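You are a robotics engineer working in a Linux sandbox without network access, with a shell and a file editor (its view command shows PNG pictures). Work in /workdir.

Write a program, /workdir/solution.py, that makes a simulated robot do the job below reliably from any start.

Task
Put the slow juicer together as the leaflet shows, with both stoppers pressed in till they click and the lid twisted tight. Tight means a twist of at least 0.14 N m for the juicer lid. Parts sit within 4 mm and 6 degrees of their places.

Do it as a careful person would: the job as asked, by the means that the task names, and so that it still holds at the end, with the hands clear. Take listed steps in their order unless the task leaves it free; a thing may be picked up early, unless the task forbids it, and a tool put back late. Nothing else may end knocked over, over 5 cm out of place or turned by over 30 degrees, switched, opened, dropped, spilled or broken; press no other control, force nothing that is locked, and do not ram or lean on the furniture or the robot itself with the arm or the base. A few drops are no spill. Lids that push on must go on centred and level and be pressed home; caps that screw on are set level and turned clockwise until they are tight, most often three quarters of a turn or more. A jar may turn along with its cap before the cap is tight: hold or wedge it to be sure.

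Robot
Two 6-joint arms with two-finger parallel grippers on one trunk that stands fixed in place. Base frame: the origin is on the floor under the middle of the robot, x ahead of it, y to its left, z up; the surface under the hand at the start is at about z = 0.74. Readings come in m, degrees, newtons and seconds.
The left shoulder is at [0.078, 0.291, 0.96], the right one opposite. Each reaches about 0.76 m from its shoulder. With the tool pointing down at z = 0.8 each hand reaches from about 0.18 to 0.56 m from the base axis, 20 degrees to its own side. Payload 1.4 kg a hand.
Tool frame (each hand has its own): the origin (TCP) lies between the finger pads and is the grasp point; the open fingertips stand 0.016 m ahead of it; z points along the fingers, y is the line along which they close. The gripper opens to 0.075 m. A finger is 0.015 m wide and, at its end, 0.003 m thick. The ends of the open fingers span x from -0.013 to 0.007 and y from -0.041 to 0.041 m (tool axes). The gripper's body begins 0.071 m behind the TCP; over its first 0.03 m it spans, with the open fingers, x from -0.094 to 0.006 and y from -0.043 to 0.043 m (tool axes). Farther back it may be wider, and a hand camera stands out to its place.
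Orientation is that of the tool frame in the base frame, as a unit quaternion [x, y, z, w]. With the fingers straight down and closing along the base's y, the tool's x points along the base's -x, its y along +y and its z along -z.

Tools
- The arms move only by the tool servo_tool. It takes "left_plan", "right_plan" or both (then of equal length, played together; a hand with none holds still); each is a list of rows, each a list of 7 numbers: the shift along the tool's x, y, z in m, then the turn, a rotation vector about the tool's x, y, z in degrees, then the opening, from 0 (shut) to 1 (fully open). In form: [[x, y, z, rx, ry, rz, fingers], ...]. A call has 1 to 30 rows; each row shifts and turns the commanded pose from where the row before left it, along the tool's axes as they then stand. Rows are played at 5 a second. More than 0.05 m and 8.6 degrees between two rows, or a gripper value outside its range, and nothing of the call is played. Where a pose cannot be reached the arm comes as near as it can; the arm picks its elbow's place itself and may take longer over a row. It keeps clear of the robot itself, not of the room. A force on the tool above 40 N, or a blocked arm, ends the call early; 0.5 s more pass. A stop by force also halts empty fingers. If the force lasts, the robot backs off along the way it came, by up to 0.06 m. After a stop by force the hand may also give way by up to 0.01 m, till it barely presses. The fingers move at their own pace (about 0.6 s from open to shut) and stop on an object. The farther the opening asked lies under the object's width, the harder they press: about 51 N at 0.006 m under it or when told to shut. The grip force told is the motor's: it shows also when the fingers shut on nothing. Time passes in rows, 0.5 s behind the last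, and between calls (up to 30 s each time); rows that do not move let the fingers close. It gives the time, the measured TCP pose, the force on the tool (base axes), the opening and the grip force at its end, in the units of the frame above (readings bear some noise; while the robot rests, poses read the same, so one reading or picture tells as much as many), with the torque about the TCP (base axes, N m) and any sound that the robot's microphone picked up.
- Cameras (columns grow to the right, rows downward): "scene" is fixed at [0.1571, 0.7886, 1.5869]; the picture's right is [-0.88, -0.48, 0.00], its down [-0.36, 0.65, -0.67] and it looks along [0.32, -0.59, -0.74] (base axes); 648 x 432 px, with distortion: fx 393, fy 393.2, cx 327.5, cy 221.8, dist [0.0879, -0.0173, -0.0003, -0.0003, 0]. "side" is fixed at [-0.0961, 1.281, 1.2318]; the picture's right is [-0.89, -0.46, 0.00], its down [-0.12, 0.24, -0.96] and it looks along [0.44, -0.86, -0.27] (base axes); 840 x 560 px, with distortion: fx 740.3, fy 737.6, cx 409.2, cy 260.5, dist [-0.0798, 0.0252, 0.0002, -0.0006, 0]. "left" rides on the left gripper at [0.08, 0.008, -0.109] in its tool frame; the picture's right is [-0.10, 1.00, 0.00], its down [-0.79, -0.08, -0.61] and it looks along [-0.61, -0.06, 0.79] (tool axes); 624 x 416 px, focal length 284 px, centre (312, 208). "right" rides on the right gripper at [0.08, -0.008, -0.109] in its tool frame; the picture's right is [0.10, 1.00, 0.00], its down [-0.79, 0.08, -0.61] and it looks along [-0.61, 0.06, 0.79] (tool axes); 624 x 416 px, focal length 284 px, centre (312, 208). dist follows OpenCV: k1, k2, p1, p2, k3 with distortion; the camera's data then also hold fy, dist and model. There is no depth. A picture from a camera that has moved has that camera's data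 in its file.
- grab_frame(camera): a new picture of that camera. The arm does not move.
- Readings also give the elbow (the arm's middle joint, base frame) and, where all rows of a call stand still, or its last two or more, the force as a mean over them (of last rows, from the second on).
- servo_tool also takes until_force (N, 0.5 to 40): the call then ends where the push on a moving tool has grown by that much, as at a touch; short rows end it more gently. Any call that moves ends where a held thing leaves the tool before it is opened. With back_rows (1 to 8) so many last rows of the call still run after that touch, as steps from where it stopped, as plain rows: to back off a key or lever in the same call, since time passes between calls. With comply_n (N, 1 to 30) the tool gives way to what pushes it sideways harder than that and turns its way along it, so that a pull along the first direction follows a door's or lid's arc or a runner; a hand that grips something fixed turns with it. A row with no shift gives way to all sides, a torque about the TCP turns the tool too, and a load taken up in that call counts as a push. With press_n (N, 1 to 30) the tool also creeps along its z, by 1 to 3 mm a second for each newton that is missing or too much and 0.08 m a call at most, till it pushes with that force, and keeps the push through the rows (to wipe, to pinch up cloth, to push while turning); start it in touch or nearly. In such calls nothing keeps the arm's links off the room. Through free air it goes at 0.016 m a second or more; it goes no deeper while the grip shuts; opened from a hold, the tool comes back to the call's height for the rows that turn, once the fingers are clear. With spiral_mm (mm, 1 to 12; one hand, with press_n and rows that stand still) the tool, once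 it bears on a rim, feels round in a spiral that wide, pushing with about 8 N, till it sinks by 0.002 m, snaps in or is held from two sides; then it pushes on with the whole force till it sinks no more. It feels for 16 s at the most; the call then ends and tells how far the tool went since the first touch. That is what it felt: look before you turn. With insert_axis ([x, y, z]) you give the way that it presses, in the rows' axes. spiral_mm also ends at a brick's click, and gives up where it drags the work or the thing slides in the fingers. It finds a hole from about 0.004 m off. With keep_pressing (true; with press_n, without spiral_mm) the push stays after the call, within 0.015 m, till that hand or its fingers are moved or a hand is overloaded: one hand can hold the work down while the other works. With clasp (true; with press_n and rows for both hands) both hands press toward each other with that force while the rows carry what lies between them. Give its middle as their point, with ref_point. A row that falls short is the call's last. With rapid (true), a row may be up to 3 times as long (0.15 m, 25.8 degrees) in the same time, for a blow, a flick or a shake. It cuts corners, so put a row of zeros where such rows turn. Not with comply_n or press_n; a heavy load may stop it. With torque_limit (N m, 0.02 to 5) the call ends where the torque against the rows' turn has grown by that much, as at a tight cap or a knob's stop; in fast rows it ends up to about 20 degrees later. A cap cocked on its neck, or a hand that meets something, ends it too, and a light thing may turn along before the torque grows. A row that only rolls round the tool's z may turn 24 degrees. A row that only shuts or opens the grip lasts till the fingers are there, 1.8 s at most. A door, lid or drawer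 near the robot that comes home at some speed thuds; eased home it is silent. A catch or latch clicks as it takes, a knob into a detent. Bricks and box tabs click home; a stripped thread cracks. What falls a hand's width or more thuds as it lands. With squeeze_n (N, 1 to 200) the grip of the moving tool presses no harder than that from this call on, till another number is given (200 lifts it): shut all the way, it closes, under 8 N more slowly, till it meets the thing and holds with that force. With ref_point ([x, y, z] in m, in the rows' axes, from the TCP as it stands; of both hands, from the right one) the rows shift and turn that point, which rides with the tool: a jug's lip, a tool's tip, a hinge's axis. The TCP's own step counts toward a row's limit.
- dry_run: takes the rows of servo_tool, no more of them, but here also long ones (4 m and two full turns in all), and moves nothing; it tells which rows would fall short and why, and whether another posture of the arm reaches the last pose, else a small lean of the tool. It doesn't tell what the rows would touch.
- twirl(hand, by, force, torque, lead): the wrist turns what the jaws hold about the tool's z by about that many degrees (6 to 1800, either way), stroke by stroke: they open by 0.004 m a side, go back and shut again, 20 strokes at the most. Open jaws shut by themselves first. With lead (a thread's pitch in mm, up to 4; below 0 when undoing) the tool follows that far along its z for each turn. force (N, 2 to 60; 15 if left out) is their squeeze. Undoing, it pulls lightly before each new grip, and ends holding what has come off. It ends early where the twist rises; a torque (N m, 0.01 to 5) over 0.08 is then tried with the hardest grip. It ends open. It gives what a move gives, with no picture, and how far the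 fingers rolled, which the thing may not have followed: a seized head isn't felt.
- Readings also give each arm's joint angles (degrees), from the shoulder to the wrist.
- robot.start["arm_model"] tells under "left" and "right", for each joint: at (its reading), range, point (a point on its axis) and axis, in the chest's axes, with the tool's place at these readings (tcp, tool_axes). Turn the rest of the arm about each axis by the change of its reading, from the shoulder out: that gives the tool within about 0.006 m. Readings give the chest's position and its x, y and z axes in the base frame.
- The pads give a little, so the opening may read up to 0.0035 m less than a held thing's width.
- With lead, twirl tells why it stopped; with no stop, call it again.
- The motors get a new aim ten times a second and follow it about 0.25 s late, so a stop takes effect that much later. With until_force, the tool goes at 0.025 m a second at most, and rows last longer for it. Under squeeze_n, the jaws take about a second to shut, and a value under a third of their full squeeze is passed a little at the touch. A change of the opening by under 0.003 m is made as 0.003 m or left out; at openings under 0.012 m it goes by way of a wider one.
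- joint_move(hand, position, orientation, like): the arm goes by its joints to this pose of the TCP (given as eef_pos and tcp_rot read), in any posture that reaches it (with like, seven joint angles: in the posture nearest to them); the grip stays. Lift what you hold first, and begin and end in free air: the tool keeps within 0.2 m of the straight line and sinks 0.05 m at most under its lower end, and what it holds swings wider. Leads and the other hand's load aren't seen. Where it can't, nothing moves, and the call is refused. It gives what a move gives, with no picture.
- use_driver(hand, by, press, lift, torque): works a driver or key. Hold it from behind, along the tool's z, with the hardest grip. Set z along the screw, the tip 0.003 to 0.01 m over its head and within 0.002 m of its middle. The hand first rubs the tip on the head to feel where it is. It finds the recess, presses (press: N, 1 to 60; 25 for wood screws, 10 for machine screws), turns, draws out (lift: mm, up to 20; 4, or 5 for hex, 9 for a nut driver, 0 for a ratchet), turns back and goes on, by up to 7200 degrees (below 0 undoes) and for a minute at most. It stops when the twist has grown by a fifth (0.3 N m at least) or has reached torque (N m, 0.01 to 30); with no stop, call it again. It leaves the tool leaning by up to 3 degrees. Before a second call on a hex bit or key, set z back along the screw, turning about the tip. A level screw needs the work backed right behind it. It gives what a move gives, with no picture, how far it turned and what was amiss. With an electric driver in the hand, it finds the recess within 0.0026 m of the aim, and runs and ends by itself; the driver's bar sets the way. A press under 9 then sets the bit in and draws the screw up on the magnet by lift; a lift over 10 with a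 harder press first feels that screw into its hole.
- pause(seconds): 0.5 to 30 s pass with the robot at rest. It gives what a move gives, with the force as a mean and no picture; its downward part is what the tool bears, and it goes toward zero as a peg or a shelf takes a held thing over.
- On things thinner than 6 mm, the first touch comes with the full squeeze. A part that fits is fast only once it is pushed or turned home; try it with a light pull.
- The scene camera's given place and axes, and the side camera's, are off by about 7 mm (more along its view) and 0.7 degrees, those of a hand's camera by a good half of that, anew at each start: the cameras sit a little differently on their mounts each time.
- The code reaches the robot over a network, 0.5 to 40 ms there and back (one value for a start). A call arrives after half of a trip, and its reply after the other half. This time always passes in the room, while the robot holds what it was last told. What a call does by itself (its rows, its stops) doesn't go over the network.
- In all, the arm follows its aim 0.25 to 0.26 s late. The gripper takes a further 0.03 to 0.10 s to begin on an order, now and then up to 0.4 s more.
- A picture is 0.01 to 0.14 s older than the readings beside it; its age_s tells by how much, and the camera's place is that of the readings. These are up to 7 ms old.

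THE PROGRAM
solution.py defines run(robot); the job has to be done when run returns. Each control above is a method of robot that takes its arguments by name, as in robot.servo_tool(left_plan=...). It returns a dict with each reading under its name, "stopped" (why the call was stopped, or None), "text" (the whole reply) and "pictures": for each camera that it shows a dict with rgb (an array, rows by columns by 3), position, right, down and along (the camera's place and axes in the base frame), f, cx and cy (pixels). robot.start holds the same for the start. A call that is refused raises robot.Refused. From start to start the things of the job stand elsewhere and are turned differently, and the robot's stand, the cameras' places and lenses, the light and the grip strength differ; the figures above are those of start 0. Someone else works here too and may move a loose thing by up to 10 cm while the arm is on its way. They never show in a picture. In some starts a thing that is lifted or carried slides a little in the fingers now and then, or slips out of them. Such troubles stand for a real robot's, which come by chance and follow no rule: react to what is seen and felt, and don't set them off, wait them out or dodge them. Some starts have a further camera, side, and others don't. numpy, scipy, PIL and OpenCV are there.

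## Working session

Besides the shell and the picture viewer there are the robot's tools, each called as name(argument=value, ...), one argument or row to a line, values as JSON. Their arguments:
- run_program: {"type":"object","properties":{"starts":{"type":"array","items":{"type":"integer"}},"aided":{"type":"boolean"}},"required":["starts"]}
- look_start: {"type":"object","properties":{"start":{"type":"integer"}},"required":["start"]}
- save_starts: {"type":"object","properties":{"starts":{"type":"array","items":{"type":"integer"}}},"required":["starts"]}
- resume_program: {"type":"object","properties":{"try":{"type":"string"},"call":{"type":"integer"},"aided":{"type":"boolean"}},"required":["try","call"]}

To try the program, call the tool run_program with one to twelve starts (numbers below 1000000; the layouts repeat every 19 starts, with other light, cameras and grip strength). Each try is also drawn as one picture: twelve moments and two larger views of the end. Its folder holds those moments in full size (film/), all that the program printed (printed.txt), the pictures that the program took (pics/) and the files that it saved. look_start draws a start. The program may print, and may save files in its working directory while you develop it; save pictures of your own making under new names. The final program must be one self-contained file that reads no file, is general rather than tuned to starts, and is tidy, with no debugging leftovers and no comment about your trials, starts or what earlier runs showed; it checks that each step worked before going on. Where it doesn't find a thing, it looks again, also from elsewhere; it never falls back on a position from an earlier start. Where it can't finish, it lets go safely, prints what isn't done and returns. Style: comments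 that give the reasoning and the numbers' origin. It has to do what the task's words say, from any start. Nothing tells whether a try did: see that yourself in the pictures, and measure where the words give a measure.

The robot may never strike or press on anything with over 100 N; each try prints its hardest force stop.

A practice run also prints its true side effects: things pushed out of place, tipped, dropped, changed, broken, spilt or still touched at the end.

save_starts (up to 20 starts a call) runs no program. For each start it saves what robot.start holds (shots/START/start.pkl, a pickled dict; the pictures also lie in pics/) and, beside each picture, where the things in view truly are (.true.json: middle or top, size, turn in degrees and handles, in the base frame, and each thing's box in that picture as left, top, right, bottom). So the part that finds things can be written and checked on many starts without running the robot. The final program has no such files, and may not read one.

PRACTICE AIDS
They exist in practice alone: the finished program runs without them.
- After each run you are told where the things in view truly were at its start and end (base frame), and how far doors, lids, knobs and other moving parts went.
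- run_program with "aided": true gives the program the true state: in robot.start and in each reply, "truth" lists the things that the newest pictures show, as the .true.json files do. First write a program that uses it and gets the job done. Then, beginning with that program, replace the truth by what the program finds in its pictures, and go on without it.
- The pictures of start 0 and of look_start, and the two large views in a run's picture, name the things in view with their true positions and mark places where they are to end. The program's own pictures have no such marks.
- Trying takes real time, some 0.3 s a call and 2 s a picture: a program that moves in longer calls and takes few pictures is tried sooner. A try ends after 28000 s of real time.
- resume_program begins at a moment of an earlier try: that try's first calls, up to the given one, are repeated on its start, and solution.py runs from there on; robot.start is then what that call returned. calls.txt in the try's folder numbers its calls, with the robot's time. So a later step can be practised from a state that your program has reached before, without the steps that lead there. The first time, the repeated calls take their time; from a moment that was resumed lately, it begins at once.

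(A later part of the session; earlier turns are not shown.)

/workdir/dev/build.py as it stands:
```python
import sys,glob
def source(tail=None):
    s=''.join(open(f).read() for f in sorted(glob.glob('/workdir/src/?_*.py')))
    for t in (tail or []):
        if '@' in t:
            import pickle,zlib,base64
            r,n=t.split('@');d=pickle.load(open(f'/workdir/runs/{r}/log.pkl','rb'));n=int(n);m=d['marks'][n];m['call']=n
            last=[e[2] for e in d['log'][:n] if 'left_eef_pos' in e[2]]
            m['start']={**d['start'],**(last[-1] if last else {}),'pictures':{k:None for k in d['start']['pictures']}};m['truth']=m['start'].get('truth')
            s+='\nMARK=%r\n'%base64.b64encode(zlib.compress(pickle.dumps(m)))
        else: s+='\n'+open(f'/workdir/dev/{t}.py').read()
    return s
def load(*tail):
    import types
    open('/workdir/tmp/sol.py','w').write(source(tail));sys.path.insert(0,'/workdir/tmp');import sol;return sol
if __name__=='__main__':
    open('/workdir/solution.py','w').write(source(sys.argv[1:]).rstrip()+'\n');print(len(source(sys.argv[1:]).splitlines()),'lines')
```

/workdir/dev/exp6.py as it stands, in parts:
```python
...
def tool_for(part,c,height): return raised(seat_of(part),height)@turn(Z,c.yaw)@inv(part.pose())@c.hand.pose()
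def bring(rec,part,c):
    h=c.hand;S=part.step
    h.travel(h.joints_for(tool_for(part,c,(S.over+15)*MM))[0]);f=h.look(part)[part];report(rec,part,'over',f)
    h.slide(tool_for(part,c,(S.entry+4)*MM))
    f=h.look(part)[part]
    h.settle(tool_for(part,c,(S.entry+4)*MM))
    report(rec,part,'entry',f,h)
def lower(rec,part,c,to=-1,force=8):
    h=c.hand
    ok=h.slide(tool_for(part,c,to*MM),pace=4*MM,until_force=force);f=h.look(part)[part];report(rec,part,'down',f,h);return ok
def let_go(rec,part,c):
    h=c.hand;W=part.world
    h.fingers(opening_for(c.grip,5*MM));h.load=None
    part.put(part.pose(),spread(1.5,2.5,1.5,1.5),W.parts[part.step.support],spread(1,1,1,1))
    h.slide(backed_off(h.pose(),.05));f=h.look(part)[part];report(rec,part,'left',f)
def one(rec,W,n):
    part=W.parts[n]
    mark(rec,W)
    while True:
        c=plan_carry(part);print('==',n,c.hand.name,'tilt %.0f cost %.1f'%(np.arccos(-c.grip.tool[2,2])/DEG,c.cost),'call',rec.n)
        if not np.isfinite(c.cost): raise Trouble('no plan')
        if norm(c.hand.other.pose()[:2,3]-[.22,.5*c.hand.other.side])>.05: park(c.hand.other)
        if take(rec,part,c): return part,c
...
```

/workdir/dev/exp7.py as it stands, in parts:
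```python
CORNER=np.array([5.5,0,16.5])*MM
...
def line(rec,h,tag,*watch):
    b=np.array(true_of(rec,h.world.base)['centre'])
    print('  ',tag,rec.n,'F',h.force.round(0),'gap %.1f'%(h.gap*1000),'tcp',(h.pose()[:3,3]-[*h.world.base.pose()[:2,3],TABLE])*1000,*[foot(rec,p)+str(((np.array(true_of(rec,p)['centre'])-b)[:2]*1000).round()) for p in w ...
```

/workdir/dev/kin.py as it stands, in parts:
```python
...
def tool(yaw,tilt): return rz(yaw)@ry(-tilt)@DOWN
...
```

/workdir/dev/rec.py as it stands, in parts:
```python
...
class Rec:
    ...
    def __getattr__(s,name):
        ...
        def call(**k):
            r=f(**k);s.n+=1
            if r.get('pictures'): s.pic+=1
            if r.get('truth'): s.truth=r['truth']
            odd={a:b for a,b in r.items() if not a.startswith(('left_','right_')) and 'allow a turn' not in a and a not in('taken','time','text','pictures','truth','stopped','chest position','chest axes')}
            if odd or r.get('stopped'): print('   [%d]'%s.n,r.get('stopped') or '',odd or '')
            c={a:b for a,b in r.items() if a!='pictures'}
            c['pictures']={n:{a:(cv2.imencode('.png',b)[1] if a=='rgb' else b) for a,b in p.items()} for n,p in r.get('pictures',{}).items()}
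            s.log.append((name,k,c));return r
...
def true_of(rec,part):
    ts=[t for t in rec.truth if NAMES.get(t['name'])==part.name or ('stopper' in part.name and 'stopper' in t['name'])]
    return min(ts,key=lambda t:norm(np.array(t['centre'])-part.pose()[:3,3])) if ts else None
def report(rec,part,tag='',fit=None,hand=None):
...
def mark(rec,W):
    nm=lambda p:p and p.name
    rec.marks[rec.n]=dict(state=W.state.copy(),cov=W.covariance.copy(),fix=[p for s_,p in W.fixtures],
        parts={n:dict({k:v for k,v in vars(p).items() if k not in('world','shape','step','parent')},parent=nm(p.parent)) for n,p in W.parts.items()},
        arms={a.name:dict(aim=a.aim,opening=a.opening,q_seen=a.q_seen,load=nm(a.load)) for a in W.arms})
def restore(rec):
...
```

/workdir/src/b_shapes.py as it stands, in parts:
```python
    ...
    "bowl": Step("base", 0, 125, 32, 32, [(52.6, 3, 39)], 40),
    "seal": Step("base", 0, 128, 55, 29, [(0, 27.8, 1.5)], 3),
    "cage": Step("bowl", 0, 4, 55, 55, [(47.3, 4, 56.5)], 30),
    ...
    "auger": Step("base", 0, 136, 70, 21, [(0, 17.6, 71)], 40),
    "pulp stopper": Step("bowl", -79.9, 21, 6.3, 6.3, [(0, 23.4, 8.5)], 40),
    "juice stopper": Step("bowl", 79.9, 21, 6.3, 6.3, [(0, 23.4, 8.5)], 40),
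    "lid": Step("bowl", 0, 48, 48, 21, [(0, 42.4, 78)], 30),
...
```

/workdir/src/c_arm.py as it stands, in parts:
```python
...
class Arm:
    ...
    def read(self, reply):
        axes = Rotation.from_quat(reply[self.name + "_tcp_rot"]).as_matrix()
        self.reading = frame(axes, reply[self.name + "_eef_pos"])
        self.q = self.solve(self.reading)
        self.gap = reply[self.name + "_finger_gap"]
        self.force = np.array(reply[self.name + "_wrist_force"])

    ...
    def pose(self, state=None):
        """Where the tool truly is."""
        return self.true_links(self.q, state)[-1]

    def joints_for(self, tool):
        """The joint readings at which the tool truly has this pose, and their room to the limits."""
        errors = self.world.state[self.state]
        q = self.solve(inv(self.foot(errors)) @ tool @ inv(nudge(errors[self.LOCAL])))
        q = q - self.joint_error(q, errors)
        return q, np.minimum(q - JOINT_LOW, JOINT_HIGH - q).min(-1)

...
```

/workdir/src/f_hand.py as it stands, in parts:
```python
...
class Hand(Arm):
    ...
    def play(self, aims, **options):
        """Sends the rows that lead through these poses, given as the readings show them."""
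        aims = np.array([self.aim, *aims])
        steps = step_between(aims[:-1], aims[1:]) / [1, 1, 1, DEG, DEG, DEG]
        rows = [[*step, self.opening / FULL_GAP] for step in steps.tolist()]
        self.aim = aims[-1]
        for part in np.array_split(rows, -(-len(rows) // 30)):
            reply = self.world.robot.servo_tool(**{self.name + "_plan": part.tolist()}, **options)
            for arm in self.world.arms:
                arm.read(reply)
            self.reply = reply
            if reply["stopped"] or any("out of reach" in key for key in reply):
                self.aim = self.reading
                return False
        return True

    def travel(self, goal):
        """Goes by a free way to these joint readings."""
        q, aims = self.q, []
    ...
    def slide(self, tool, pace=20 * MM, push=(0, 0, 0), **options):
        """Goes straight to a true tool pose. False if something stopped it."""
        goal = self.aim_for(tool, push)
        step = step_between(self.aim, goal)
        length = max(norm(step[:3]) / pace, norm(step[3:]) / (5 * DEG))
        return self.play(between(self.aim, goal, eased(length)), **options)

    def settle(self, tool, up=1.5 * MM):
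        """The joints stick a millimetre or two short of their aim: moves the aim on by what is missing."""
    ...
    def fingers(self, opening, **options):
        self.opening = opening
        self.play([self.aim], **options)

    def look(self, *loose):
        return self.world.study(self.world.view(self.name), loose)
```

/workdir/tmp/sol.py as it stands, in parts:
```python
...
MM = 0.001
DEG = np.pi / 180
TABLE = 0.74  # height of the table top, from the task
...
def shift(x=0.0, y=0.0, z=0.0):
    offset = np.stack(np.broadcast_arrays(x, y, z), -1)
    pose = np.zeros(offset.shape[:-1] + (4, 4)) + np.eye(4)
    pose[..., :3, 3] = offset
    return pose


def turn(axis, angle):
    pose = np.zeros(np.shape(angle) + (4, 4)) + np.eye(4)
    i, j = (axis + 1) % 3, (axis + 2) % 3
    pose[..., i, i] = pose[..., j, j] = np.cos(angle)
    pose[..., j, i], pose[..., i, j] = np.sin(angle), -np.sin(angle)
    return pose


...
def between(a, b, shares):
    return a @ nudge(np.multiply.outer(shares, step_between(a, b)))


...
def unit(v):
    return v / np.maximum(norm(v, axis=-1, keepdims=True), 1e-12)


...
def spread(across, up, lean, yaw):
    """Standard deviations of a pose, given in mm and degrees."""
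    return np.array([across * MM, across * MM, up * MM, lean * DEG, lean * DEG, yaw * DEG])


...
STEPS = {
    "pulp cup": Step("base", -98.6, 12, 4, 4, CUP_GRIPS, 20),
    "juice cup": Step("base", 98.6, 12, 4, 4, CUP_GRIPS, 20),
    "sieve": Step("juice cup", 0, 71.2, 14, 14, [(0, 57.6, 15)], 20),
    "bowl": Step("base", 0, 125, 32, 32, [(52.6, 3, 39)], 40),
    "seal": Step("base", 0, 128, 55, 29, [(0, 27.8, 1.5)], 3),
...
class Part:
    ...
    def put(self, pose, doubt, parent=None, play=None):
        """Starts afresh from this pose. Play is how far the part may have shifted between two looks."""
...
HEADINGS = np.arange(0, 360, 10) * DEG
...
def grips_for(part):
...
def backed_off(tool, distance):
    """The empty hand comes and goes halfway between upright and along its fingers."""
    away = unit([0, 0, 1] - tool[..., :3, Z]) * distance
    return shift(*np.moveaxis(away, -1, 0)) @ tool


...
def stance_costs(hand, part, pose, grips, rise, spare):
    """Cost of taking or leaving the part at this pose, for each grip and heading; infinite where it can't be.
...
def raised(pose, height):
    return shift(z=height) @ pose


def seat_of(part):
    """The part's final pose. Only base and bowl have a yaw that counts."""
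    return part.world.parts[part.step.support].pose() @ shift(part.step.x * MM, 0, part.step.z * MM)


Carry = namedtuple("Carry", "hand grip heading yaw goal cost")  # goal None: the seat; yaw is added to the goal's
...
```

resume_program(
  try="009_start7",
  call=133,
  aided=true,
)

```text
start 7: the program ran to its end; ended at 189 s after 21 calls; force stops 0; side effects: jc bowl is still touched; picture: runs/012_start7/film.png
truly, at the start (base frame, m): juicer base middle [0.555, 0.076, 0.818], turned -99.0 degrees; juice cup middle [0.385, -0.375, 0.783], turned -148.0 degrees; pulp cup middle [0.379, 0.2, 0.783], turned 104.0 degrees; cup sieve middle [0.389, 0.096, 0.752], turned 16.0 degrees; juicer bowl middle [0.597, 0.425, 0.769], turned -113.0 degrees; shaft seal middle [0.431, 0.009, 0.744], turned 71.0 degrees; wiper cage middle [0.363, 0.328, 0.773], turned -107.0 degrees; juicing screen middle [0.372, 0.502, 0.779], turned -151.0 degrees; auger middle [0.409, -0.091, 0.784], turned 83.0 degrees; hopper middle [0.592, -0.372, 0.762], turned -36.0 degrees; pusher middle [0.445, -0.255, 0.788], turned -8.0 degrees; spout stopper middle [0.316, 0.024, 0.75], turned -146.0 degrees; spout stopper middle [0.301, 0.12, 0.75], turned -37.0 degrees; juicer lid middle [0.599, -0.185, 0.792], turned -78.0 degrees
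truly, at the end (base frame, m): juicer base middle [0.555, 0.076, 0.818], turned -99.0 degrees; juice cup middle [0.539, -0.02, 0.795], turned -89.0 degrees; pulp cup middle [0.57, 0.173, 0.795], turned 72.0 degrees; cup sieve middle [0.538, -0.02, 0.836], turned -8.0 degrees; juicer bowl middle [0.556, 0.076, 0.894], turned -98.0 degrees; shaft seal middle [0.555, 0.076, 0.875], turned 99.0 degrees; wiper cage middle [0.363, 0.328, 0.773], turned -107.0 degrees; juicing screen middle [0.372, 0.502, 0.779], turned -151.0 degrees; auger middle [0.409, -0.091, 0.784], turned 83.0 degrees; hopper middle [0.592, -0.372, 0.762], turned -36.0 degrees; pusher middle [0.445, -0.255, 0.788], turned -8.0 degrees; spout stopper middle [0.316, 0.024, 0.75], turned -146.0 degrees; spout stopper middle [0.301, 0.12, 0.75], turned -37.0 degrees; juicer lid middle [0.599, -0.185, 0.792], turned -78.0 degrees; juicer leaflet middle [0.836, -0.134, 0.873], turned -94.0 degrees
   down 134 F [ 3. -1.  0.] gap 24.5 tcp [ -9.3   1.4 176.5] seal 157/2[-4.  1.]
   down 135 F [ 3. -2. -0.] gap 24.5 tcp [ -9.3   1.5 174.7] seal 156/2[-3.  1.]
   down 136 F [ 0. -1.  0.] gap 24.5 tcp [ -8.6   1.7 172.2] seal 153/3[-3.  1.]
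   down 137 F [ 2. -1.  1.] gap 24.5 tcp [ -8.3   1.6 171.6] seal 153/3[-2.  1.]
   squeezed 139 F [-1.  0. -0.] gap 21.1 tcp [ -8.1   1.1 171.4] seal 152/5[-2.  1.]
   push 141 F [-4.  2.  2.] gap 25.9 tcp [ -8.4   0.1 169.1] seal 151/6[-2.  0.]
   push 142 F [-1.  1.  6.] gap 26.1 tcp [ -7.5   0.3 168. ] seal 150/7[-1.  0.]
   push 143 F [ 1. -1.  9.] gap 26.1 tcp [ -6.5   0.4 166.2] seal 148/7[0. 0.]
   push 144 F [ 2. -1.  9.] gap 26.1 tcp [ -6.5   0.5 163.5] seal 146/7[0. 0.]
   push 145 F [-3.  1.  9.] gap 26.1 tcp [ -6.7   0.1 161.2] seal 144/7[0. 0.]
   push 146 F [-3.  2.  9.] gap 26.1 tcp [ -6.6  -0.  158.6] seal 141/7[0. 0.]
   push 147 F [ 0.  0. 10.] gap 26.1 tcp [ -6.5   0.5 155.5] seal 138/7[0. 0.]
   push 148 F [ 0. -0.  8.] gap 26.1 tcp [ -6.5   0.7 152.2] seal 134/7[0. 0.]
   push 149 F [-1. -1.  9.] gap 26.1 tcp [ -7.1   0.3 149.1] seal 132/7[0. 0.]
   push 150 F [0. 0. 9.] gap 26.1 tcp [ -7.    0.3 146.4] seal 129/7[0. 0.]
   open 153 F [-2.  0.  0.] gap 36.2 tcp [ -5.    1.  149.7] seal 129/7[0. 0.]
calls 154 pics 4 real 47 cpu 1
```

```bash
cd /workdir && python3 - <<'E'
s=open('src/f_hand.py').read()
s=s.replace('''                self.aim = self.reading
                return False
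''','''                self.aim = self.reading
                if "row's line" in str(reply["stopped"]):  # after a touch the aim stays on the way that was asked
                    way = np.vstack([between(a, b, np.linspace(0, 1, 20)) for a, b in zip(aims, aims[1:])])
                    self.aim = way[norm(way[:, :3, 3] - self.reading[:3, 3], axis=1).argmin()]
                return False
''')
open('src/f_hand.py','w').write(s)
s=open('dev/rec.py').read()
s=s.replace("'allow a turn' not in a and","'allow a turn' not in a and not a.startswith('stop') and").replace("r.get('stopped') or ''","(r.get('stopped') or '')[:110]")
open('dev/rec.py','w').write(s)
E
cat >> dev/exp7.py <<'E'
def flatten(rec,W,h):
    s=W.parts['seal'];R=h.pose().copy();R[:3,3]=0
    at=lambda up:seat_of(s)[:3,3][None,0]*0+shift(*seat_of(s)[:3,3])@shift(z=s.shape.height+up)@R@shift(*-CORNER)
    h.slide(at(9*MM));h.fingers(18*MM);h.look(s);h.settle(at(7*MM));line(rec,h,'above',s)
    h.slide(at(0),pace=3*MM,until_force=4);line(rec,h,'touch',s)
    h.slide(at(0),pace=3*MM,push=(0,0,-14));line(rec,h,'flat',s)
    h.slide(at(8*MM));line(rec,h,'up',s)
def longest_arc(hand,part):
    grips=grips_for(part);ok=np.isfinite(stance_costs(hand,part,seat_of(part),grips,0,5*MM));best=(0,)
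    for g,row in zip(grips,ok):
        for a in range(36):
            n=next((k for k in range(36) if not row[(a-k)%36]),36)
            if n>best[0]: best=(n,g,HEADINGS[a])
    return best
E
cat > dev/run7.py <<'E'
@guarded
def run(rec,box):
    W=restore(rec);P=W.parts;h=W.arms[0];s=P['seal'];s.step=s.step._replace(z=129)
    T=shift(1.5*MM,0,0)@h.pose();h.settle(T)
    for z in (6,11): h.slide(raised(T,-z*MM),pace=3*MM);line(rec,h,'down',s)
    h.fingers(0,squeeze_n=30);line(rec,h,'squeezed',s)
    for z in (16,24,32,35): h.slide(raised(T,-z*MM),pace=3*MM,push=(0,0,-8));line(rec,h,'push',s)
    h.slide(h.pose());h.fingers(.036);line(rec,h,'open',s);h.load=None;s.put(seat_of(s),spread(1,1,2,1),W.base)
    flatten(rec,W,h);h.slide(backed_off(h.pose(),.06));report(rec,s,'done',h.look(s)[s])
    for n in list(STEPS)[5:11]:
        part,c=one(rec,W,n);bring(rec,part,c);mark(rec,W);lower(rec,part,c,-8 if n in('auger','lid') else -1);h=c.hand
        if n in('auger','lid'):
            T=h.pose();h.slide(T,push=(0,0,-8));line(rec,h,'pushed',part);h.slide(h.pose())
        if 'stopper' in n:
            T=tool_for(part,c,0)
            for f in (2,4,6,8,10,12):
                h.slide(T,push=(0,0,-f));line(rec,h,'push%d'%f,part,P['bowl'])
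                if true_of(rec,P['bowl'])['tilt']>0: break
            if 'pulp' in n:
                for f in (0,2,4,6):
                    h.slide(T,push=(0,0,f));line(rec,h,'pull%d'%f,part,P['bowl'])
                    if true_of(rec,P['bowl'])['tilt']>0: break
            h.slide(T)
        let_go(rec,part,c)
    mark(rec,W)
    for h in W.arms: b=longest_arc(h,part);print(h.name,b[0],b[0] and (np.arccos(-b[1].tool[2,2])/DEG,b[2]/DEG))
E
python3 dev/build.py aid rec exp6 exp7 run7 009_start7@133
```

```text
1291 lines
```

resume_program(
  try="009_start7",
  call=133,
  aided=true,
)

```text
start 7: the program ran to its end; ended at 378 s after 173 calls; force stops 0; side effects: none; picture: runs/013_start7/film.png
truly, at the start (base frame, m): juicer base middle [0.555, 0.076, 0.818], turned -99.0 degrees; juice cup middle [0.385, -0.375, 0.783], turned -148.0 degrees; pulp cup middle [0.379, 0.2, 0.783], turned 104.0 degrees; cup sieve middle [0.389, 0.096, 0.752], turned 16.0 degrees; juicer bowl middle [0.597, 0.425, 0.769], turned -113.0 degrees; shaft seal middle [0.431, 0.009, 0.744], turned 71.0 degrees; wiper cage middle [0.363, 0.328, 0.773], turned -107.0 degrees; juicing screen middle [0.372, 0.502, 0.779], turned -151.0 degrees; auger middle [0.409, -0.091, 0.784], turned 83.0 degrees; hopper middle [0.592, -0.372, 0.762], turned -36.0 degrees; pusher middle [0.445, -0.255, 0.788], turned -8.0 degrees; spout stopper middle [0.316, 0.024, 0.75], turned -146.0 degrees; spout stopper middle [0.301, 0.12, 0.75], turned -37.0 degrees; juicer lid middle [0.599, -0.185, 0.792], turned -78.0 degrees
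truly, at the end (base frame, m): juicer base middle [0.555, 0.076, 0.818], turned -99.0 degrees; juice cup middle [0.539, -0.02, 0.795], turned -89.0 degrees; pulp cup middle [0.57, 0.173, 0.795], turned 72.0 degrees; cup sieve middle [0.538, -0.02, 0.836], turned -8.0 degrees; juicer bowl middle [0.555, 0.076, 0.894], turned -100.0 degrees; shaft seal middle [0.555, 0.076, 0.873], turned 100.0 degrees; wiper cage middle [0.556, 0.078, 0.902], turned -142.0 degrees; juicing screen middle [0.556, 0.078, 0.908], turned 158.0 degrees; auger middle [0.556, 0.076, 0.937], turned 100.0 degrees; hopper middle [0.592, -0.372, 0.762], turned -36.0 degrees; pusher middle [0.445, -0.255, 0.788], turned -8.0 degrees; spout stopper middle [0.569, 0.155, 0.9], turned -109.0 degrees; spout stopper middle [0.542, -0.003, 0.897], turned -59.0 degrees; juicer lid middle [0.552, 0.074, 0.975], turned -38.0 degrees; juicer leaflet middle [0.836, -0.134, 0.873], turned -94.0 degrees
t-seat [ 1.4 -0.5  3. ] lean 2.4 err [-0.4 -0.1 -2.1] true foot 145 tilt 29 yaw -115.0 q 0.64 n 58 jar 6
== juice stopper right tilt 30 cost 1.1 call 254
lifted    [266] err [ 0.1  1.5 -1.2] true foot 39 tilt 0 yaw -37.0 q 0.36 n 34 jar 2 gap 21.6 F [ 0.  0. -2.]
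      shift in hand [ 0.3  1.   0.  -0.7 -0.  -0. ]
over      [268] est-seat [ 0.1 -0.6 21. ] lean 0.8 err [ 1.2  0.8 -2.7] true foot 168 tilt 1 yaw -59.0 q 0.44 n 36 jar 1
entry     [272] est-seat [-0.1  0.  10.6] lean 0.4 err [ 2.1  0.4 -3.1] true foot 159 tilt 1 yaw -59.0 q 0.42 n 35 jar 1 gap 21.6 F [2. 0. 0.]
down      [274] est-seat [ 0.4  1.  -0.2] lean 0.6 err [ 1.4  1.4 -2. ] true foot 147 tilt 1 yaw -59.0 q 0.39 n 19 jar 0 gap 22.7 F [4. 1. 2.]
   push2 275 F [-4. -2.  0.] gap 22.7 tcp [-16.9 -82.5 171.3] juice 147/1[-13. -79.] bowl 125/0[0. 0.]
   push4 276 F [-4. -1.  0.] gap 22.7 tcp [-17.4 -82.3 170.8] juice 147/1[-13. -79.] bowl 125/0[0. 0.]
   push6 277 F [-2. -1.  1.] gap 22.7 tcp [-17.4 -82.8 170.5] juice 147/1[-14. -79.] bowl 125/0[0. 0.]
   push8 278 F [-4. -3.  3.] gap 22.7 tcp [-17.7 -82.6 170.1] juice 147/1[-14. -79.] bowl 125/0[0. 0.]
   push10 279 F [2. 1. 8.] gap 22.7 tcp [-17.5 -83.2 169.5] juice 147/1[-14. -79.] bowl 125/0[0. 0.]
   push12 280 F [-2.  0.  6.] gap 22.7 tcp [-17.6 -84.  169. ] juice 147/1[-14. -79.] bowl 125/0[0. 0.]
left      [284] est-seat [-0.9 -0.4  0.7] lean 0.5 err [ 0.1 -0.1 -1. ] true foot 147 tilt 0 yaw -59.0 q 0.70 n 57 jar 1
== lid right tilt 55 cost 1.6 call 284
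lifted    [294] err [ 1.2 -3.2  0.1] true foot 34 tilt 1 yaw -78.0 q 0.42 n 395 jar 1 gap 41.6 F [-0.  1. -2.]
      shift in hand [-0.2  1.  -0.   0.3  0.2  0. ]
over      [296] est-seat [-3.3 -2.7 60.3] lean 0.8 err [ 0.5  0.2 -1.2] true foot 232 tilt 1 yaw -39.0 q 0.45 n 395 jar 0
entry     [299] est-seat [-0.5 -0.3 26.4] lean 0.6 err [-0.1  0.6 -2.1] true foot 199 tilt 1 yaw -39.0 q 0.43 n 311 jar 1 gap 41.6 F [-4. -3. -3.]
   [300] stopped in row 5 (right hand): the force on the tool changed by as much as was asked; the commanded pose now l 
down      [301] est-seat [-1.2 -1.  14.3] lean 0.7 err [ 0.3 -0.1 -1.2] true foot 186 tilt 1 yaw -39.0 q 0.47 n 233 jar 0 gap 41.6 F [2. 2. 1.]
   pushed 302 F [2. 1. 8.] gap 41.6 tcp [ -7.3  -5.7 277.4] lid 187/0[-2. -1.]
left      [306] est-seat [-2.4 -0.1  9.9] lean 2.8 err [ 3.2  3.5 -0.7] true foot 178 tilt 5 yaw -38.0 q 0.36 n 98 jar 9
left 0 0
right 13 (np.float64(85.00000000000001), np.float64(200.0))
calls 306 pics 50 real 393 cpu 17
```

```bash
cd /workdir && grep -v "shift in hand" runs/013_start7/printed.txt | cut -c1-150 | head -70
```

```text
   down 135 F [ 0. -0.  2.] gap 24.5 tcp [ -6.    1.7 176.6] seal 159/1[-1.  1.]
   down 136 F [ 3. -1.  3.] gap 25.4 tcp [ -6.2   1.7 171.9] seal 154/1[-1.  0.]
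   squeezed 137 F [ 3. -0.  3.] gap 25.7 tcp [ -6.2   1.3 171.8] seal 154/1[-1.  0.]
   push 138 F [1. 0. 9.] gap 25.9 tcp [ -6.1   1.3 167.3] seal 151/1[0. 0.]
   push 139 F [0. 0. 9.] gap 25.9 tcp [ -6.4   1.  159.8] seal 144/1[0. 0.]
   push 140 F [-3.  2.  8.] gap 25.9 tcp [ -6.5   0.6 151.2] seal 136/1[0. 0.]
   push 141 F [-2. -0. 10.] gap 25.9 tcp [ -6.3   1.4 149.2] seal 134/1[0. 0.]
   open 143 F [-1.  0.  0.] gap 35.8 tcp [ -6.    1.2 150.2] seal 133/1[0. 0.]
   above 149 F [ 0. -1.  0.] gap 18.2 tcp [ -3.    0.7 160.8] seal 133/1[0. 0.]
   [150] stopped in row 4 (left hand): the force on the tool changed by as much as was asked; the commanded pose now li 
   touch 150 F [ 3. -1.  3.] gap 18.2 tcp [ -3.   -0.1 158.9] seal 133/1[0. 0.]
   flat 151 F [ 1. -2. 13.] gap 18.2 tcp [ -4.2   1.1 151. ] seal 129/0[0. 0.]
   up 152 F [-2.  0. -1.] gap 18.2 tcp [ -2.1  -0.1 160. ] seal 129/0[0. 0.]
done      [154] est-seat [-0.6 -0.1  2.3] lean 0.5 err [-0.3 -0.1  1.6] true foot 129 tilt 0 yaw 100.0 q 0.56 n 50 jar 23
== cage left tilt 35 cost 2.5 call 154
lifted    [163] err [-0.5  0.7 -0.8] true foot 38 tilt 0 yaw -109.0 q 0.64 n 566 jar 2 gap 3.4 F [ 0. -0. -2.]
over      [165] est-seat [ 1.5  0.9 70.4] lean 0.7 err [-0.1 -0.9 -1.5] true foot 199 tilt 1 yaw -139.0 q 0.49 n 568 jar 1
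entry     [169] est-seat [ 0.5  0.9 59.7] lean 0.7 err [-0.1  0.  -1.1] true foot 189 tilt 1 yaw -139.0 q 0.54 n 565 jar 1 gap 3.4 F [-3.  1. -1.]
down      [171] est-seat [ 0.1 -0.4 -0.4] lean 0.6 err [ 0.5 -0.1 -1.2] true foot 129 tilt 0 yaw -139.0 q 0.49 n 559 jar 1 gap 3.4 F [-1.  1.  2.]
left      [174] est-seat [-0.3 -0.4 -0.3] lean 0.2 err [ 0.3 -0.1 -1.2] true foot 129 tilt 0 yaw -139.0 q 0.59 n 475 jar 0
== screen left tilt 35 cost 3.1 call 174
lifted    [183] err [-0.5  0.7 -1.1] true foot 36 tilt 0 yaw -153.0 q 0.81 n 249 jar 1 gap 2.9 F [-0.  0. -2.]
over      [185] est-seat [-1.2  0.4 78.7] lean 0.3 err [ 0.4 -0.2 -1.1] true foot 208 tilt 0 yaw 159.0 q 0.74 n 238 jar 0
entry     [188] est-seat [-0.4 -0.  34.1] lean 0.4 err [ 0.1  0.4 -1.7] true foot 164 tilt 1 yaw 159.0 q 0.68 n 187 jar 0 gap 2.9 F [-4.  1. -1.]
   [189] stopped in row 12 (left hand): the force on the tool changed by as much as was asked; the commanded pose now l 
down      [190] est-seat [ 0.2 -0.4 -0.5] lean 0.6 err [-0.4  0.2 -1.3] true foot 129 tilt 1 yaw 159.0 q 0.60 n 162 jar 5 gap 2.9 F [-2.  1. -0.]
left      [193] est-seat [ 0.2  0.5 -0.7] lean 0.2 err [-0.3 -1.2 -1.5] true foot 129 tilt 0 yaw 159.0 q 0.65 n 139 jar 2
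== auger left tilt 40 cost 1.2 call 193
lifted    [202] err [-0.4 -0.4 -0.8] true foot 33 tilt 1 yaw 83.0 q 0.68 n 47 jar 0 gap 17.1 F [ 0.  0. -3.]
over      [204] est-seat [-3.7  0.8 83. ] lean 1.0 err [ 0.2 -0.5 -1.5] true foot 220 tilt 1 yaw 101.0 q 0.52 n 47 jar 0
entry     [210] est-seat [-1.2  1.3 24.5] lean 1.1 err [-0.2 -0.1 -2. ] true foot 161 tilt 1 yaw 101.0 q 0.71 n 14 jar 0 gap 17.1 F [ 0. -1. -1.]
   [211] stopped in row 7 (left hand): the force on the tool changed by as much as was asked; the commanded pose now li 
down      [212] est-seat [ 0.8 -1.1 15.7] lean 0.2 err [ 0.2 -1.  -1.8] true foot 152 tilt 1 yaw 100.0 q 0.31 n 16 jar -1 gap 17.1 F [-2.  0. -1.]
   pushed 213 F [ 2. -1.  9.] gap 17.1 tcp [ -5.2   2.7 237.6] auger 152/1[1. 0.]
left      [217] est-seat [ 0.6 -1.3 15.7] lean 0.6 err [ 0.1 -1.  -1.8] true foot 152 tilt 1 yaw 100.0 q 0.77 n 35 jar 0
== pulp stopper left tilt 30 cost 1.0 call 217
lifted    [230] err [-0.8 -1.6 -1.5] true foot 38 tilt 0 yaw -146.0 q 0.57 n 31 jar 2 gap 21.6 F [-1. -1. -2.]
over      [232] est-seat [-0.3 -1.5 20.4] lean 0.1 err [ 1.3 -0.2 -2.8] true foot 167 tilt 1 yaw -119.0 q 0.50 n 32 jar 1
entry     [238] est-seat [ 0.4 -0.2 11.6] lean 0.1 err [ 2.  -0.9 -2.6] true foot 159 tilt 2 yaw -119.0 q 0.48 n 32 jar 1 gap 21.6 F [-2.  1. -0.]
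down      [240] est-seat [ 1.  -0.8  0. ] lean 0.6 err [ 1.5 -1.4 -2.1] true foot 147 tilt 2 yaw -119.0 q 0.35 n 15 jar 0 gap 22.3 F [ 1. -0.  3.]
   push2 241 F [-4.  1.  1.] gap 22.7 tcp [  5.3  82.1 170.7] pulp  147/2[12. 80.] bowl 125/0[0. 1.]
   push4 242 F [-2.  1.  3.] gap 22.7 tcp [  4.9  81.5 170.6] pulp  147/2[11. 80.] bowl 125/0[0. 1.]
   push6 243 F [ 2. -1.  7.] gap 22.7 tcp [  4.5  81.3 169.9] pulp  147/2[12. 80.] bowl 125/0[0. 1.]
   push8 244 F [ 2.  0. 10.] gap 22.7 tcp [  4.3  81.5 169.3] pulp  146/3[12. 80.] bowl 125/0[0. 1.]
   push10 245 F [-2.  0.  7.] gap 22.7 tcp [  4.4  82.  169. ] pulp  147/3[11. 80.] bowl 125/0[0. 1.]
   push12 246 F [ 0. -0. 10.] gap 22.7 tcp [  4.1  82.  168.5] pulp  147/3[11. 80.] bowl 125/0[0. 1.]
   pull0 247 F [ 5. -1.  2.] gap 22.7 tcp [  5.4  81.  171.8] pulp  147/3[12. 80.] bowl 125/0[0. 1.]
   pull2 248 F [ 3. -2.  2.] gap 22.7 tcp [  6.5  81.  171.9] pulp  147/3[13. 79.] bowl 125/0[1. 0.]
   pull4 249 F [ 4. -1.  2.] gap 22.7 tcp [  9.2  80.4 176.6] pulp  152/3[16. 79.] bowl 125/0[1. 0.]
   pull6 250 F [ 2. -1.  0.] gap 22.7 tcp [ 12.2  79.2 178.5] pulp  153/4[19. 78.] bowl 125/0[1. 0.]
left      [254] est-seat [ 1.4 -0.5  3. ] lean 2.4 err [-0.4 -0.1 -2.1] true foot 145 tilt 29 yaw -115.0 q 0.64 n 58 jar 6
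== juice stopper right tilt 30 cost 1.1 call 254
lifted    [266] err [ 0.1  1.5 -1.2] true foot 39 tilt 0 yaw -37.0 q 0.36 n 34 jar 2 gap 21.6 F [ 0.  0. -2.]
over      [268] est-seat [ 0.1 -0.6 21. ] lean 0.8 err [ 1.2  0.8 -2.7] true foot 168 tilt 1 yaw -59.0 q 0.44 n 36 jar 1
entry     [272] est-seat [-0.1  0.  10.6] lean 0.4 err [ 2.1  0.4 -3.1] true foot 159 tilt 1 yaw -59.0 q 0.42 n 35 jar 1 gap 21.6 F [2. 0. 0.]
down      [274] est-seat [ 0.4  1.  -0.2] lean 0.6 err [ 1.4  1.4 -2. ] true foot 147 tilt 1 yaw -59.0 q 0.39 n 19 jar 0 gap 22.7 F [4. 1. 2.]
   push2 275 F [-4. -2.  0.] gap 22.7 tcp [-16.9 -82.5 171.3] juice 147/1[-13. -79.] bowl 125/0[0. 0.]
   push4 276 F [-4. -1.  0.] gap 22.7 tcp [-17.4 -82.3 170.8] juice 147/1[-13. -79.] bowl 125/0[0. 0.]
   push6 277 F [-2. -1.  1.] gap 22.7 tcp [-17.4 -82.8 170.5] juice 147/1[-14. -79.] bowl 125/0[0. 0.]
   push8 278 F [-4. -3.  3.] gap 22.7 tcp [-17.7 -82.6 170.1] juice 147/1[-14. -79.] bowl 125/0[0. 0.]
   push10 279 F [2. 1. 8.] gap 22.7 tcp [-17.5 -83.2 169.5] juice 147/1[-14. -79.] bowl 125/0[0. 0.]
   push12 280 F [-2.  0.  6.] gap 22.7 tcp [-17.6 -84.  169. ] juice 147/1[-14. -79.] bowl 125/0[0. 0.]
left      [284] est-seat [-0.9 -0.4  0.7] lean 0.5 err [ 0.1 -0.1 -1. ] true foot 147 tilt 0 yaw -59.0 q 0.70 n 57 jar 1
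== lid right tilt 55 cost 1.6 call 284
lifted    [294] err [ 1.2 -3.2  0.1] true foot 34 tilt 1 yaw -78.0 q 0.42 n 395 jar 1 gap 41.6 F [-0.  1. -2.]
over      [296] est-seat [-3.3 -2.7 60.3] lean 0.8 err [ 0.5  0.2 -1.2] true foot 232 tilt 1 yaw -39.0 q 0.45 n 395 jar 0
entry     [299] est-seat [-0.5 -0.3 26.4] lean 0.6 err [-0.1  0.6 -2.1] true foot 199 tilt 1 yaw -39.0 q 0.43 n 311 jar 1 gap 41.6 F [-4. -3. -3.]
   [300] stopped in row 5 (right hand): the force on the tool changed by as much as was asked; the commanded pose now l 
down      [301] est-seat [-1.2 -1.  14.3] lean 0.7 err [ 0.3 -0.1 -1.2] true foot 186 tilt 1 yaw -39.0 q 0.47 n 233 jar 0 gap 41.6 F [2. 2. 1.]
   pushed 302 F [2. 1. 8.] gap 41.6 tcp [ -7.3  -5.7 277.4] lid 187/0[-2. -1.]
```

```bash
cd /workdir && sed -i 's/"seal": Step("base", 0, 128,/"seal": Step("base", 0, 129,/; s/"bowl", -79.9, 21,/"bowl", -79.9, 22,/; s/"bowl", 79.9, 21,/"bowl", 79.9, 22,/' src/b_shapes.py && cat >> dev/exp7.py <<'E'
def about(pose,angle,tool): p=shift(*pose[:3,3]);return p@turn(Z,angle)@inv(p)@tool
def tfoot(rec,p): return (true_of(rec,p)['foot_top_z'][0]-TABLE)*1000
E
cat > dev/run7.py <<'E'
@guarded
def run(rec,box):
    W=restore(rec);P=W.parts;h=W.arms[0];a=P['auger']
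    T=h.pose();h.slide(raised(T,-.02),pace=3*MM,until_force=5);T=h.pose();line(rec,h,'touch',a)
    for f in (8,14,20):
        h.slide(h.pose(),push=(0,0,-f));line(rec,h,'push%d'%f,a)
    h.slide(h.pose());T=h.pose()
    if tfoot(rec,a)>147:
        for d in list(range(0,40,6))+list(range(0,-40,-6)):
            if h.joints_for(about(a.pose(),d*DEG,T))[1]<0: continue
            h.slide(about(a.pose(),d*DEG,raised(T,-2*MM)),push=(0,0,-3));line(rec,h,'turn%d yaw %s'%(d,true_of(rec,a)['yaw']),a)
            if tfoot(rec,a)<150.5: break
    for i in range(8):
        z=tfoot(rec,a);h.slide(raised(h.pose(),-4*MM),pace=3*MM,push=(0,0,-8));line(rec,h,'down',a)
        if z-tfoot(rec,a)<1: break
    h.slide(h.pose());h.look(a);c=Carry(h,grips_for(a)[0],0,0,None,0);let_go(rec,a,c)
    for n in list(STEPS)[8:10]:
        part,c=one(rec,W,n);bring(rec,part,c);lower(rec,part,c,-1);mark(rec,W);h=c.hand
        T=h.pose();inward=unit(W.base.pose()[:3,3]*[1,1,0]-part.pose()[:3,3]*[1,1,0])
        for f in (8,12,16,20,24,28):
            h.slide(T,push=f*(.6*inward-[0,0,1]));line(rec,h,'push%d'%f,part,P['bowl'])
            if true_of(rec,P['bowl'])['tilt']>1: break
        for f in (0,2,4,6):
            h.slide(T,push=(0,0,f));line(rec,h,'pull%d'%f,part,P['bowl'])
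            if true_of(rec,P['bowl'])['tilt']>0 or tfoot(rec,part)>148.5: break
        h.slide(T);let_go(rec,part,c)
    mark(rec,W)
E
python3 dev/build.py aid rec exp6 exp7 run7 013_start7@210
```

```text
1294 lines
```

resume_program(
  try="013_start7",
  call=210,
  aided=true,
)

```text
start 7: the program ran to its end; ended at 365 s after 81 calls; force stops 0; side effects: none; picture: runs/014_start7/film.png
truly, at the start (base frame, m): juicer base middle [0.555, 0.076, 0.818], turned -99.0 degrees; juice cup middle [0.385, -0.375, 0.783], turned -148.0 degrees; pulp cup middle [0.379, 0.2, 0.783], turned 104.0 degrees; cup sieve middle [0.389, 0.096, 0.752], turned 16.0 degrees; juicer bowl middle [0.597, 0.425, 0.769], turned -113.0 degrees; shaft seal middle [0.431, 0.009, 0.744], turned 71.0 degrees; wiper cage middle [0.363, 0.328, 0.773], turned -107.0 degrees; juicing screen middle [0.372, 0.502, 0.779], turned -151.0 degrees; auger middle [0.409, -0.091, 0.784], turned 83.0 degrees; hopper middle [0.592, -0.372, 0.762], turned -36.0 degrees; pusher middle [0.445, -0.255, 0.788], turned -8.0 degrees; spout stopper middle [0.316, 0.024, 0.75], turned -146.0 degrees; spout stopper middle [0.301, 0.12, 0.75], turned -37.0 degrees; juicer lid middle [0.599, -0.185, 0.792], turned -78.0 degrees
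truly, at the end (base frame, m): juicer base middle [0.555, 0.076, 0.818], turned -99.0 degrees; juice cup middle [0.539, -0.02, 0.795], turned -89.0 degrees; pulp cup middle [0.57, 0.173, 0.795], turned 72.0 degrees; cup sieve middle [0.538, -0.02, 0.836], turned -8.0 degrees; juicer bowl middle [0.555, 0.075, 0.894], turned -100.0 degrees; shaft seal middle [0.555, 0.076, 0.874], turned 101.0 degrees; wiper cage middle [0.555, 0.076, 0.902], turned -143.0 degrees; juicing screen middle [0.555, 0.076, 0.908], turned 157.0 degrees; auger middle [0.555, 0.077, 0.922], turned 137.0 degrees; hopper middle [0.592, -0.372, 0.762], turned -36.0 degrees; pusher middle [0.445, -0.255, 0.788], turned -8.0 degrees; spout stopper middle [0.569, 0.154, 0.896], turned -121.0 degrees; spout stopper middle [0.542, -0.004, 0.896], turned -59.0 degrees; juicer lid middle [0.599, -0.185, 0.792], turned -78.0 degrees; juicer leaflet middle [0.836, -0.134, 0.873], turned -94.0 degrees
 F [-2.  2.  5.] gap 22.3 tcp [  3.1  77.2 171. ] pulp  147/2[10. 80.] bowl 125/0[0. 0.]
   push16 250 F [ 0.  4. 10.] gap 22.3 tcp [  2.5  76.7 169.9] pulp  147/2[10. 80.] bowl 125/0[0. 0.]
   push20 251 F [-0.  6. 11.] gap 22.3 tcp [  1.   76.7 168.7] pulp  146/2[10. 80.] bowl 125/0[0. 0.]
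   [252]  {'heard': 'snap'}
   push24 252 F [ 0.  8. 13.] gap 22.3 tcp [  1.  76. 167.] pulp  146/0[11. 80.] bowl 125/0[0. 0.]
   push28 253 F [ 2.  8. 16.] gap 22.3 tcp [  0.2  75.2 166.3] pulp  146/0[11. 80.] bowl 125/0[0. 0.]
   pull0 254 F [-2. -1. -7.] gap 22.3 tcp [  5.9  80.6 173.2] pulp  147/0[11. 78.] bowl 125/0[ 0. -1.]
   pull2 255 F [-2. -2. -8.] gap 22.3 tcp [  6.3  80.1 174. ] pulp  147/0[11. 78.] bowl 124/1[ 0. -1.]
left      [259] est-seat [-0.7 -0.7 -2.1] lean 0.4 err [ 0.7 -0.3 -2.2] true foot 146 tilt 0 yaw -119.0 q 0.72 n 56 jar 2
== juice stopper right tilt 30 cost 1.0 call 259
lifted    [270] err [-0.2  1.7 -1.1] true foot 39 tilt 0 yaw -37.0 q 0.38 n 36 jar 2 gap 21.6 F [-0.  1. -1.]
      shift in hand [ 0.   0.8 -0.2 -0.7 -0.1 -0. ]
over      [272] est-seat [-0.6  2.2 22.9] lean 1.0 err [ 0.6  0.5 -1.9] true foot 171 tilt 1 yaw -59.0 q 0.45 n 37 jar 1
entry     [278] est-seat [ 0.6  0.3 10.1] lean 0.3 err [ 1.1  1.6 -1.8] true foot 158 tilt 0 yaw -59.0 q 0.42 n 39 jar 1 gap 22.7 F [-1. -1. -1.]
   [279] stopped in row 4 (right hand): the force on the tool changed by as much as was asked; the commanded pose now l 
down      [280] est-seat [0.7 0.4 8.8] lean 0.4 err [ 1.2  1.6 -2.1] true foot 157 tilt 1 yaw -59.0 q 0.43 n 39 jar 1 gap 22.7 F [-5. -3. -2.]
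   push8 281 F [5. 1. 4.] gap 22.7 tcp [-17.6 -79.5 177.2] juice 151/1[-12. -79.] bowl 125/0[0. 0.]
   push12 282 F [ 3. -2.  6.] gap 22.7 tcp [-18.4 -78.2 175.5] juice 150/1[-13. -78.] bowl 125/0[0. 1.]
   push16 283 F [ 3. -2. 11.] gap 22.7 tcp [-18.7 -77.3 174.6] juice 150/1[-13. -77.] bowl 125/0[0. 1.]
   push20 284 F [ 3. -2.  8.] gap 22.7 tcp [-19.8 -76.6 171.6] juice 147/1[-13. -77.] bowl 125/0[0. 1.]
   [285]  {'heard': 'snap'}
   push24 285 F [ 2. -4. 10.] gap 22.7 tcp [-19.9 -76.5 169.7] juice 146/1[-13. -78.] bowl 125/0[0. 1.]
   push28 286 F [-2. -8. 11.] gap 22.7 tcp [-20.2 -75.9 169. ] juice 146/1[-13. -78.] bowl 125/0[0. 1.]
   pull0 287 F [10.  7. -4.] gap 22.7 tcp [-16.2 -83.2 176.1] juice 148/0[-13. -79.] bowl 124/1[ 0. -1.]
left      [291] est-seat [-2.  -1.  -0.2] lean 0.9 err [-0.7  0.1 -0.1] true foot 146 tilt 0 yaw -59.0 q 0.70 n 57 jar 13
calls 291 pics 18 real 249 cpu 8
```

```bash
cd /workdir && grep -v "shift in hand" runs/014_start7/printed.txt | cut -c1-150 | head -42
```

```text
   [211] stopped in row 4 (left hand): the force on the tool changed by as much as was asked; the commanded pose now li 
   touch 211 F [ 1. -0.  0.] gap 17.1 tcp [ -6.2   3.  242.4] auger 154/1[-1.  1.]
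   push8 212 F [-3. -0. -0.] gap 17.1 tcp [ -5.7   2.  238.3] auger 152/1[1. 0.]
   push14 213 F [ 1. -1. 12.] gap 17.1 tcp [ -6.3   2.1 236.2] auger 152/1[1. 0.]
   push20 214 F [-1. -0. 19.] gap 17.1 tcp [ -7.5   2.8 233.7] auger 152/1[1. 0.]
   turn0 yaw 101.0 216 F [-1.  1.  2.] gap 17.1 tcp [ -5.3   0.5 238.2] auger 152/1[1. 0.]
   turn6 yaw 106.0 217 F [1. 0. 5.] gap 17.1 tcp [ -5.5   0.2 238.6] auger 152/1[1. 0.]
   turn12 yaw 112.0 218 F [1. 1. 6.] gap 16.9 tcp [ -5.4  -0.3 238.6] auger 152/1[1. 0.]
   turn18 yaw 118.0 219 F [-2.  3.  1.] gap 17.1 tcp [ -5.6  -0.9 238.3] auger 152/1[1. 0.]
   turn24 yaw 124.0 220 F [-4.  2.  0.] gap 17.1 tcp [ -5.6  -0.8 238.1] auger 152/1[1. 0.]
   turn30 yaw 130.0 221 F [-1.  2.  0.] gap 17.1 tcp [ -5.9  -1.7 238.5] auger 152/1[1. 0.]
   turn36 yaw 137.0 222 F [-4.  4. -4.] gap 17.1 tcp [ -5.4  -2.8 235.1] auger 148/2[1. 0.]
   down 223 F [-0.  1. -2.] gap 16.9 tcp [ -5.3  -2.7 226.3] auger 139/2[1. 0.]
   down 224 F [ 0. -1.  7.] gap 16.9 tcp [ -5.6  -2.6 222.2] auger 136/2[1. 0.]
   down 225 F [-0. -2. 11.] gap 16.9 tcp [ -5.4  -2.3 221.3] auger 136/1[1. 0.]
left      [230] est-seat [-2.7 -0.6  0.4] lean 1.7 err [-1.2 -0.7 -1.1] true foot 137 tilt 0 yaw 137.0 q 0.64 n 35 jar 1
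== pulp stopper left tilt 30 cost 1.0 call 230
lifted    [240] err [-0.9 -0.7 -0.7] true foot 40 tilt 0 yaw -146.0 q 0.62 n 32 jar 2 gap 21.8 F [ 2. -2. -1.]
over      [242] est-seat [-0.9 -0.5 24.3] lean 0.3 err [ 1.6 -1.3 -2.9] true foot 172 tilt 2 yaw -119.0 q 0.57 n 32 jar 1
entry     [245] est-seat [-0.8  0.3 11.3] lean 0.1 err [ 1.8 -0.4 -2.8] true foot 160 tilt 2 yaw -119.0 q 0.54 n 33 jar 1 gap 21.6 F [0. 0. 1.]
down      [247] est-seat [ 1.  -0.2  1.1] lean 0.9 err [ 1.4 -0.8 -2. ] true foot 149 tilt 2 yaw -119.0 q 0.58 n 29 jar 0 gap 22.3 F [ 2. -1.  0.]
   push8 248 F [1. 1. 4.] gap 22.3 tcp [  3.4  77.9 171.9] pulp  147/2[10. 80.] bowl 125/0[0. 1.]
   push12 249 F [-2.  2.  5.] gap 22.3 tcp [  3.1  77.2 171. ] pulp  147/2[10. 80.] bowl 125/0[0. 0.]
   push16 250 F [ 0.  4. 10.] gap 22.3 tcp [  2.5  76.7 169.9] pulp  147/2[10. 80.] bowl 125/0[0. 0.]
   push20 251 F [-0.  6. 11.] gap 22.3 tcp [  1.   76.7 168.7] pulp  146/2[10. 80.] bowl 125/0[0. 0.]
   [252]  {'heard': 'snap'}
   push24 252 F [ 0.  8. 13.] gap 22.3 tcp [  1.  76. 167.] pulp  146/0[11. 80.] bowl 125/0[0. 0.]
   push28 253 F [ 2.  8. 16.] gap 22.3 tcp [  0.2  75.2 166.3] pulp  146/0[11. 80.] bowl 125/0[0. 0.]
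   pull0 254 F [-2. -1. -7.] gap 22.3 tcp [  5.9  80.6 173.2] pulp  147/0[11. 78.] bowl 125/0[ 0. -1.]
   pull2 255 F [-2. -2. -8.] gap 22.3 tcp [  6.3  80.1 174. ] pulp  147/0[11. 78.] bowl 124/1[ 0. -1.]
left      [259] est-seat [-0.7 -0.7 -2.1] lean 0.4 err [ 0.7 -0.3 -2.2] true foot 146 tilt 0 yaw -119.0 q 0.72 n 56 jar 2
== juice stopper right tilt 30 cost 1.0 call 259
lifted    [270] err [-0.2  1.7 -1.1] true foot 39 tilt 0 yaw -37.0 q 0.38 n 36 jar 2 gap 21.6 F [-0.  1. -1.]
over      [272] est-seat [-0.6  2.2 22.9] lean 1.0 err [ 0.6  0.5 -1.9] true foot 171 tilt 1 yaw -59.0 q 0.45 n 37 jar 1
entry     [278] est-seat [ 0.6  0.3 10.1] lean 0.3 err [ 1.1  1.6 -1.8] true foot 158 tilt 0 yaw -59.0 q 0.42 n 39 jar 1 gap 22.7 F [-1. -1. -1.]
   [279] stopped in row 4 (right hand): the force on the tool changed by as much as was asked; the commanded pose now l 
down      [280] est-seat [0.7 0.4 8.8] lean 0.4 err [ 1.2  1.6 -2.1] true foot 157 tilt 1 yaw -59.0 q 0.43 n 39 jar 1 gap 22.7 F [-5. -3. -2.]
   push8 281 F [5. 1. 4.] gap 22.7 tcp [-17.6 -79.5 177.2] juice 151/1[-12. -79.] bowl 125/0[0. 0.]
   push12 282 F [ 3. -2.  6.] gap 22.7 tcp [-18.4 -78.2 175.5] juice 150/1[-13. -78.] bowl 125/0[0. 1.]
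   push16 283 F [ 3. -2. 11.] gap 22.7 tcp [-18.7 -77.3 174.6] juice 150/1[-13. -77.] bowl 125/0[0. 1.]
   push20 284 F [ 3. -2.  8.] gap 22.7 tcp [-19.8 -76.6 171.6] juice 147/1[-13. -77.] bowl 125/0[0. 1.]
   [285]  {'heard': 'snap'}
```

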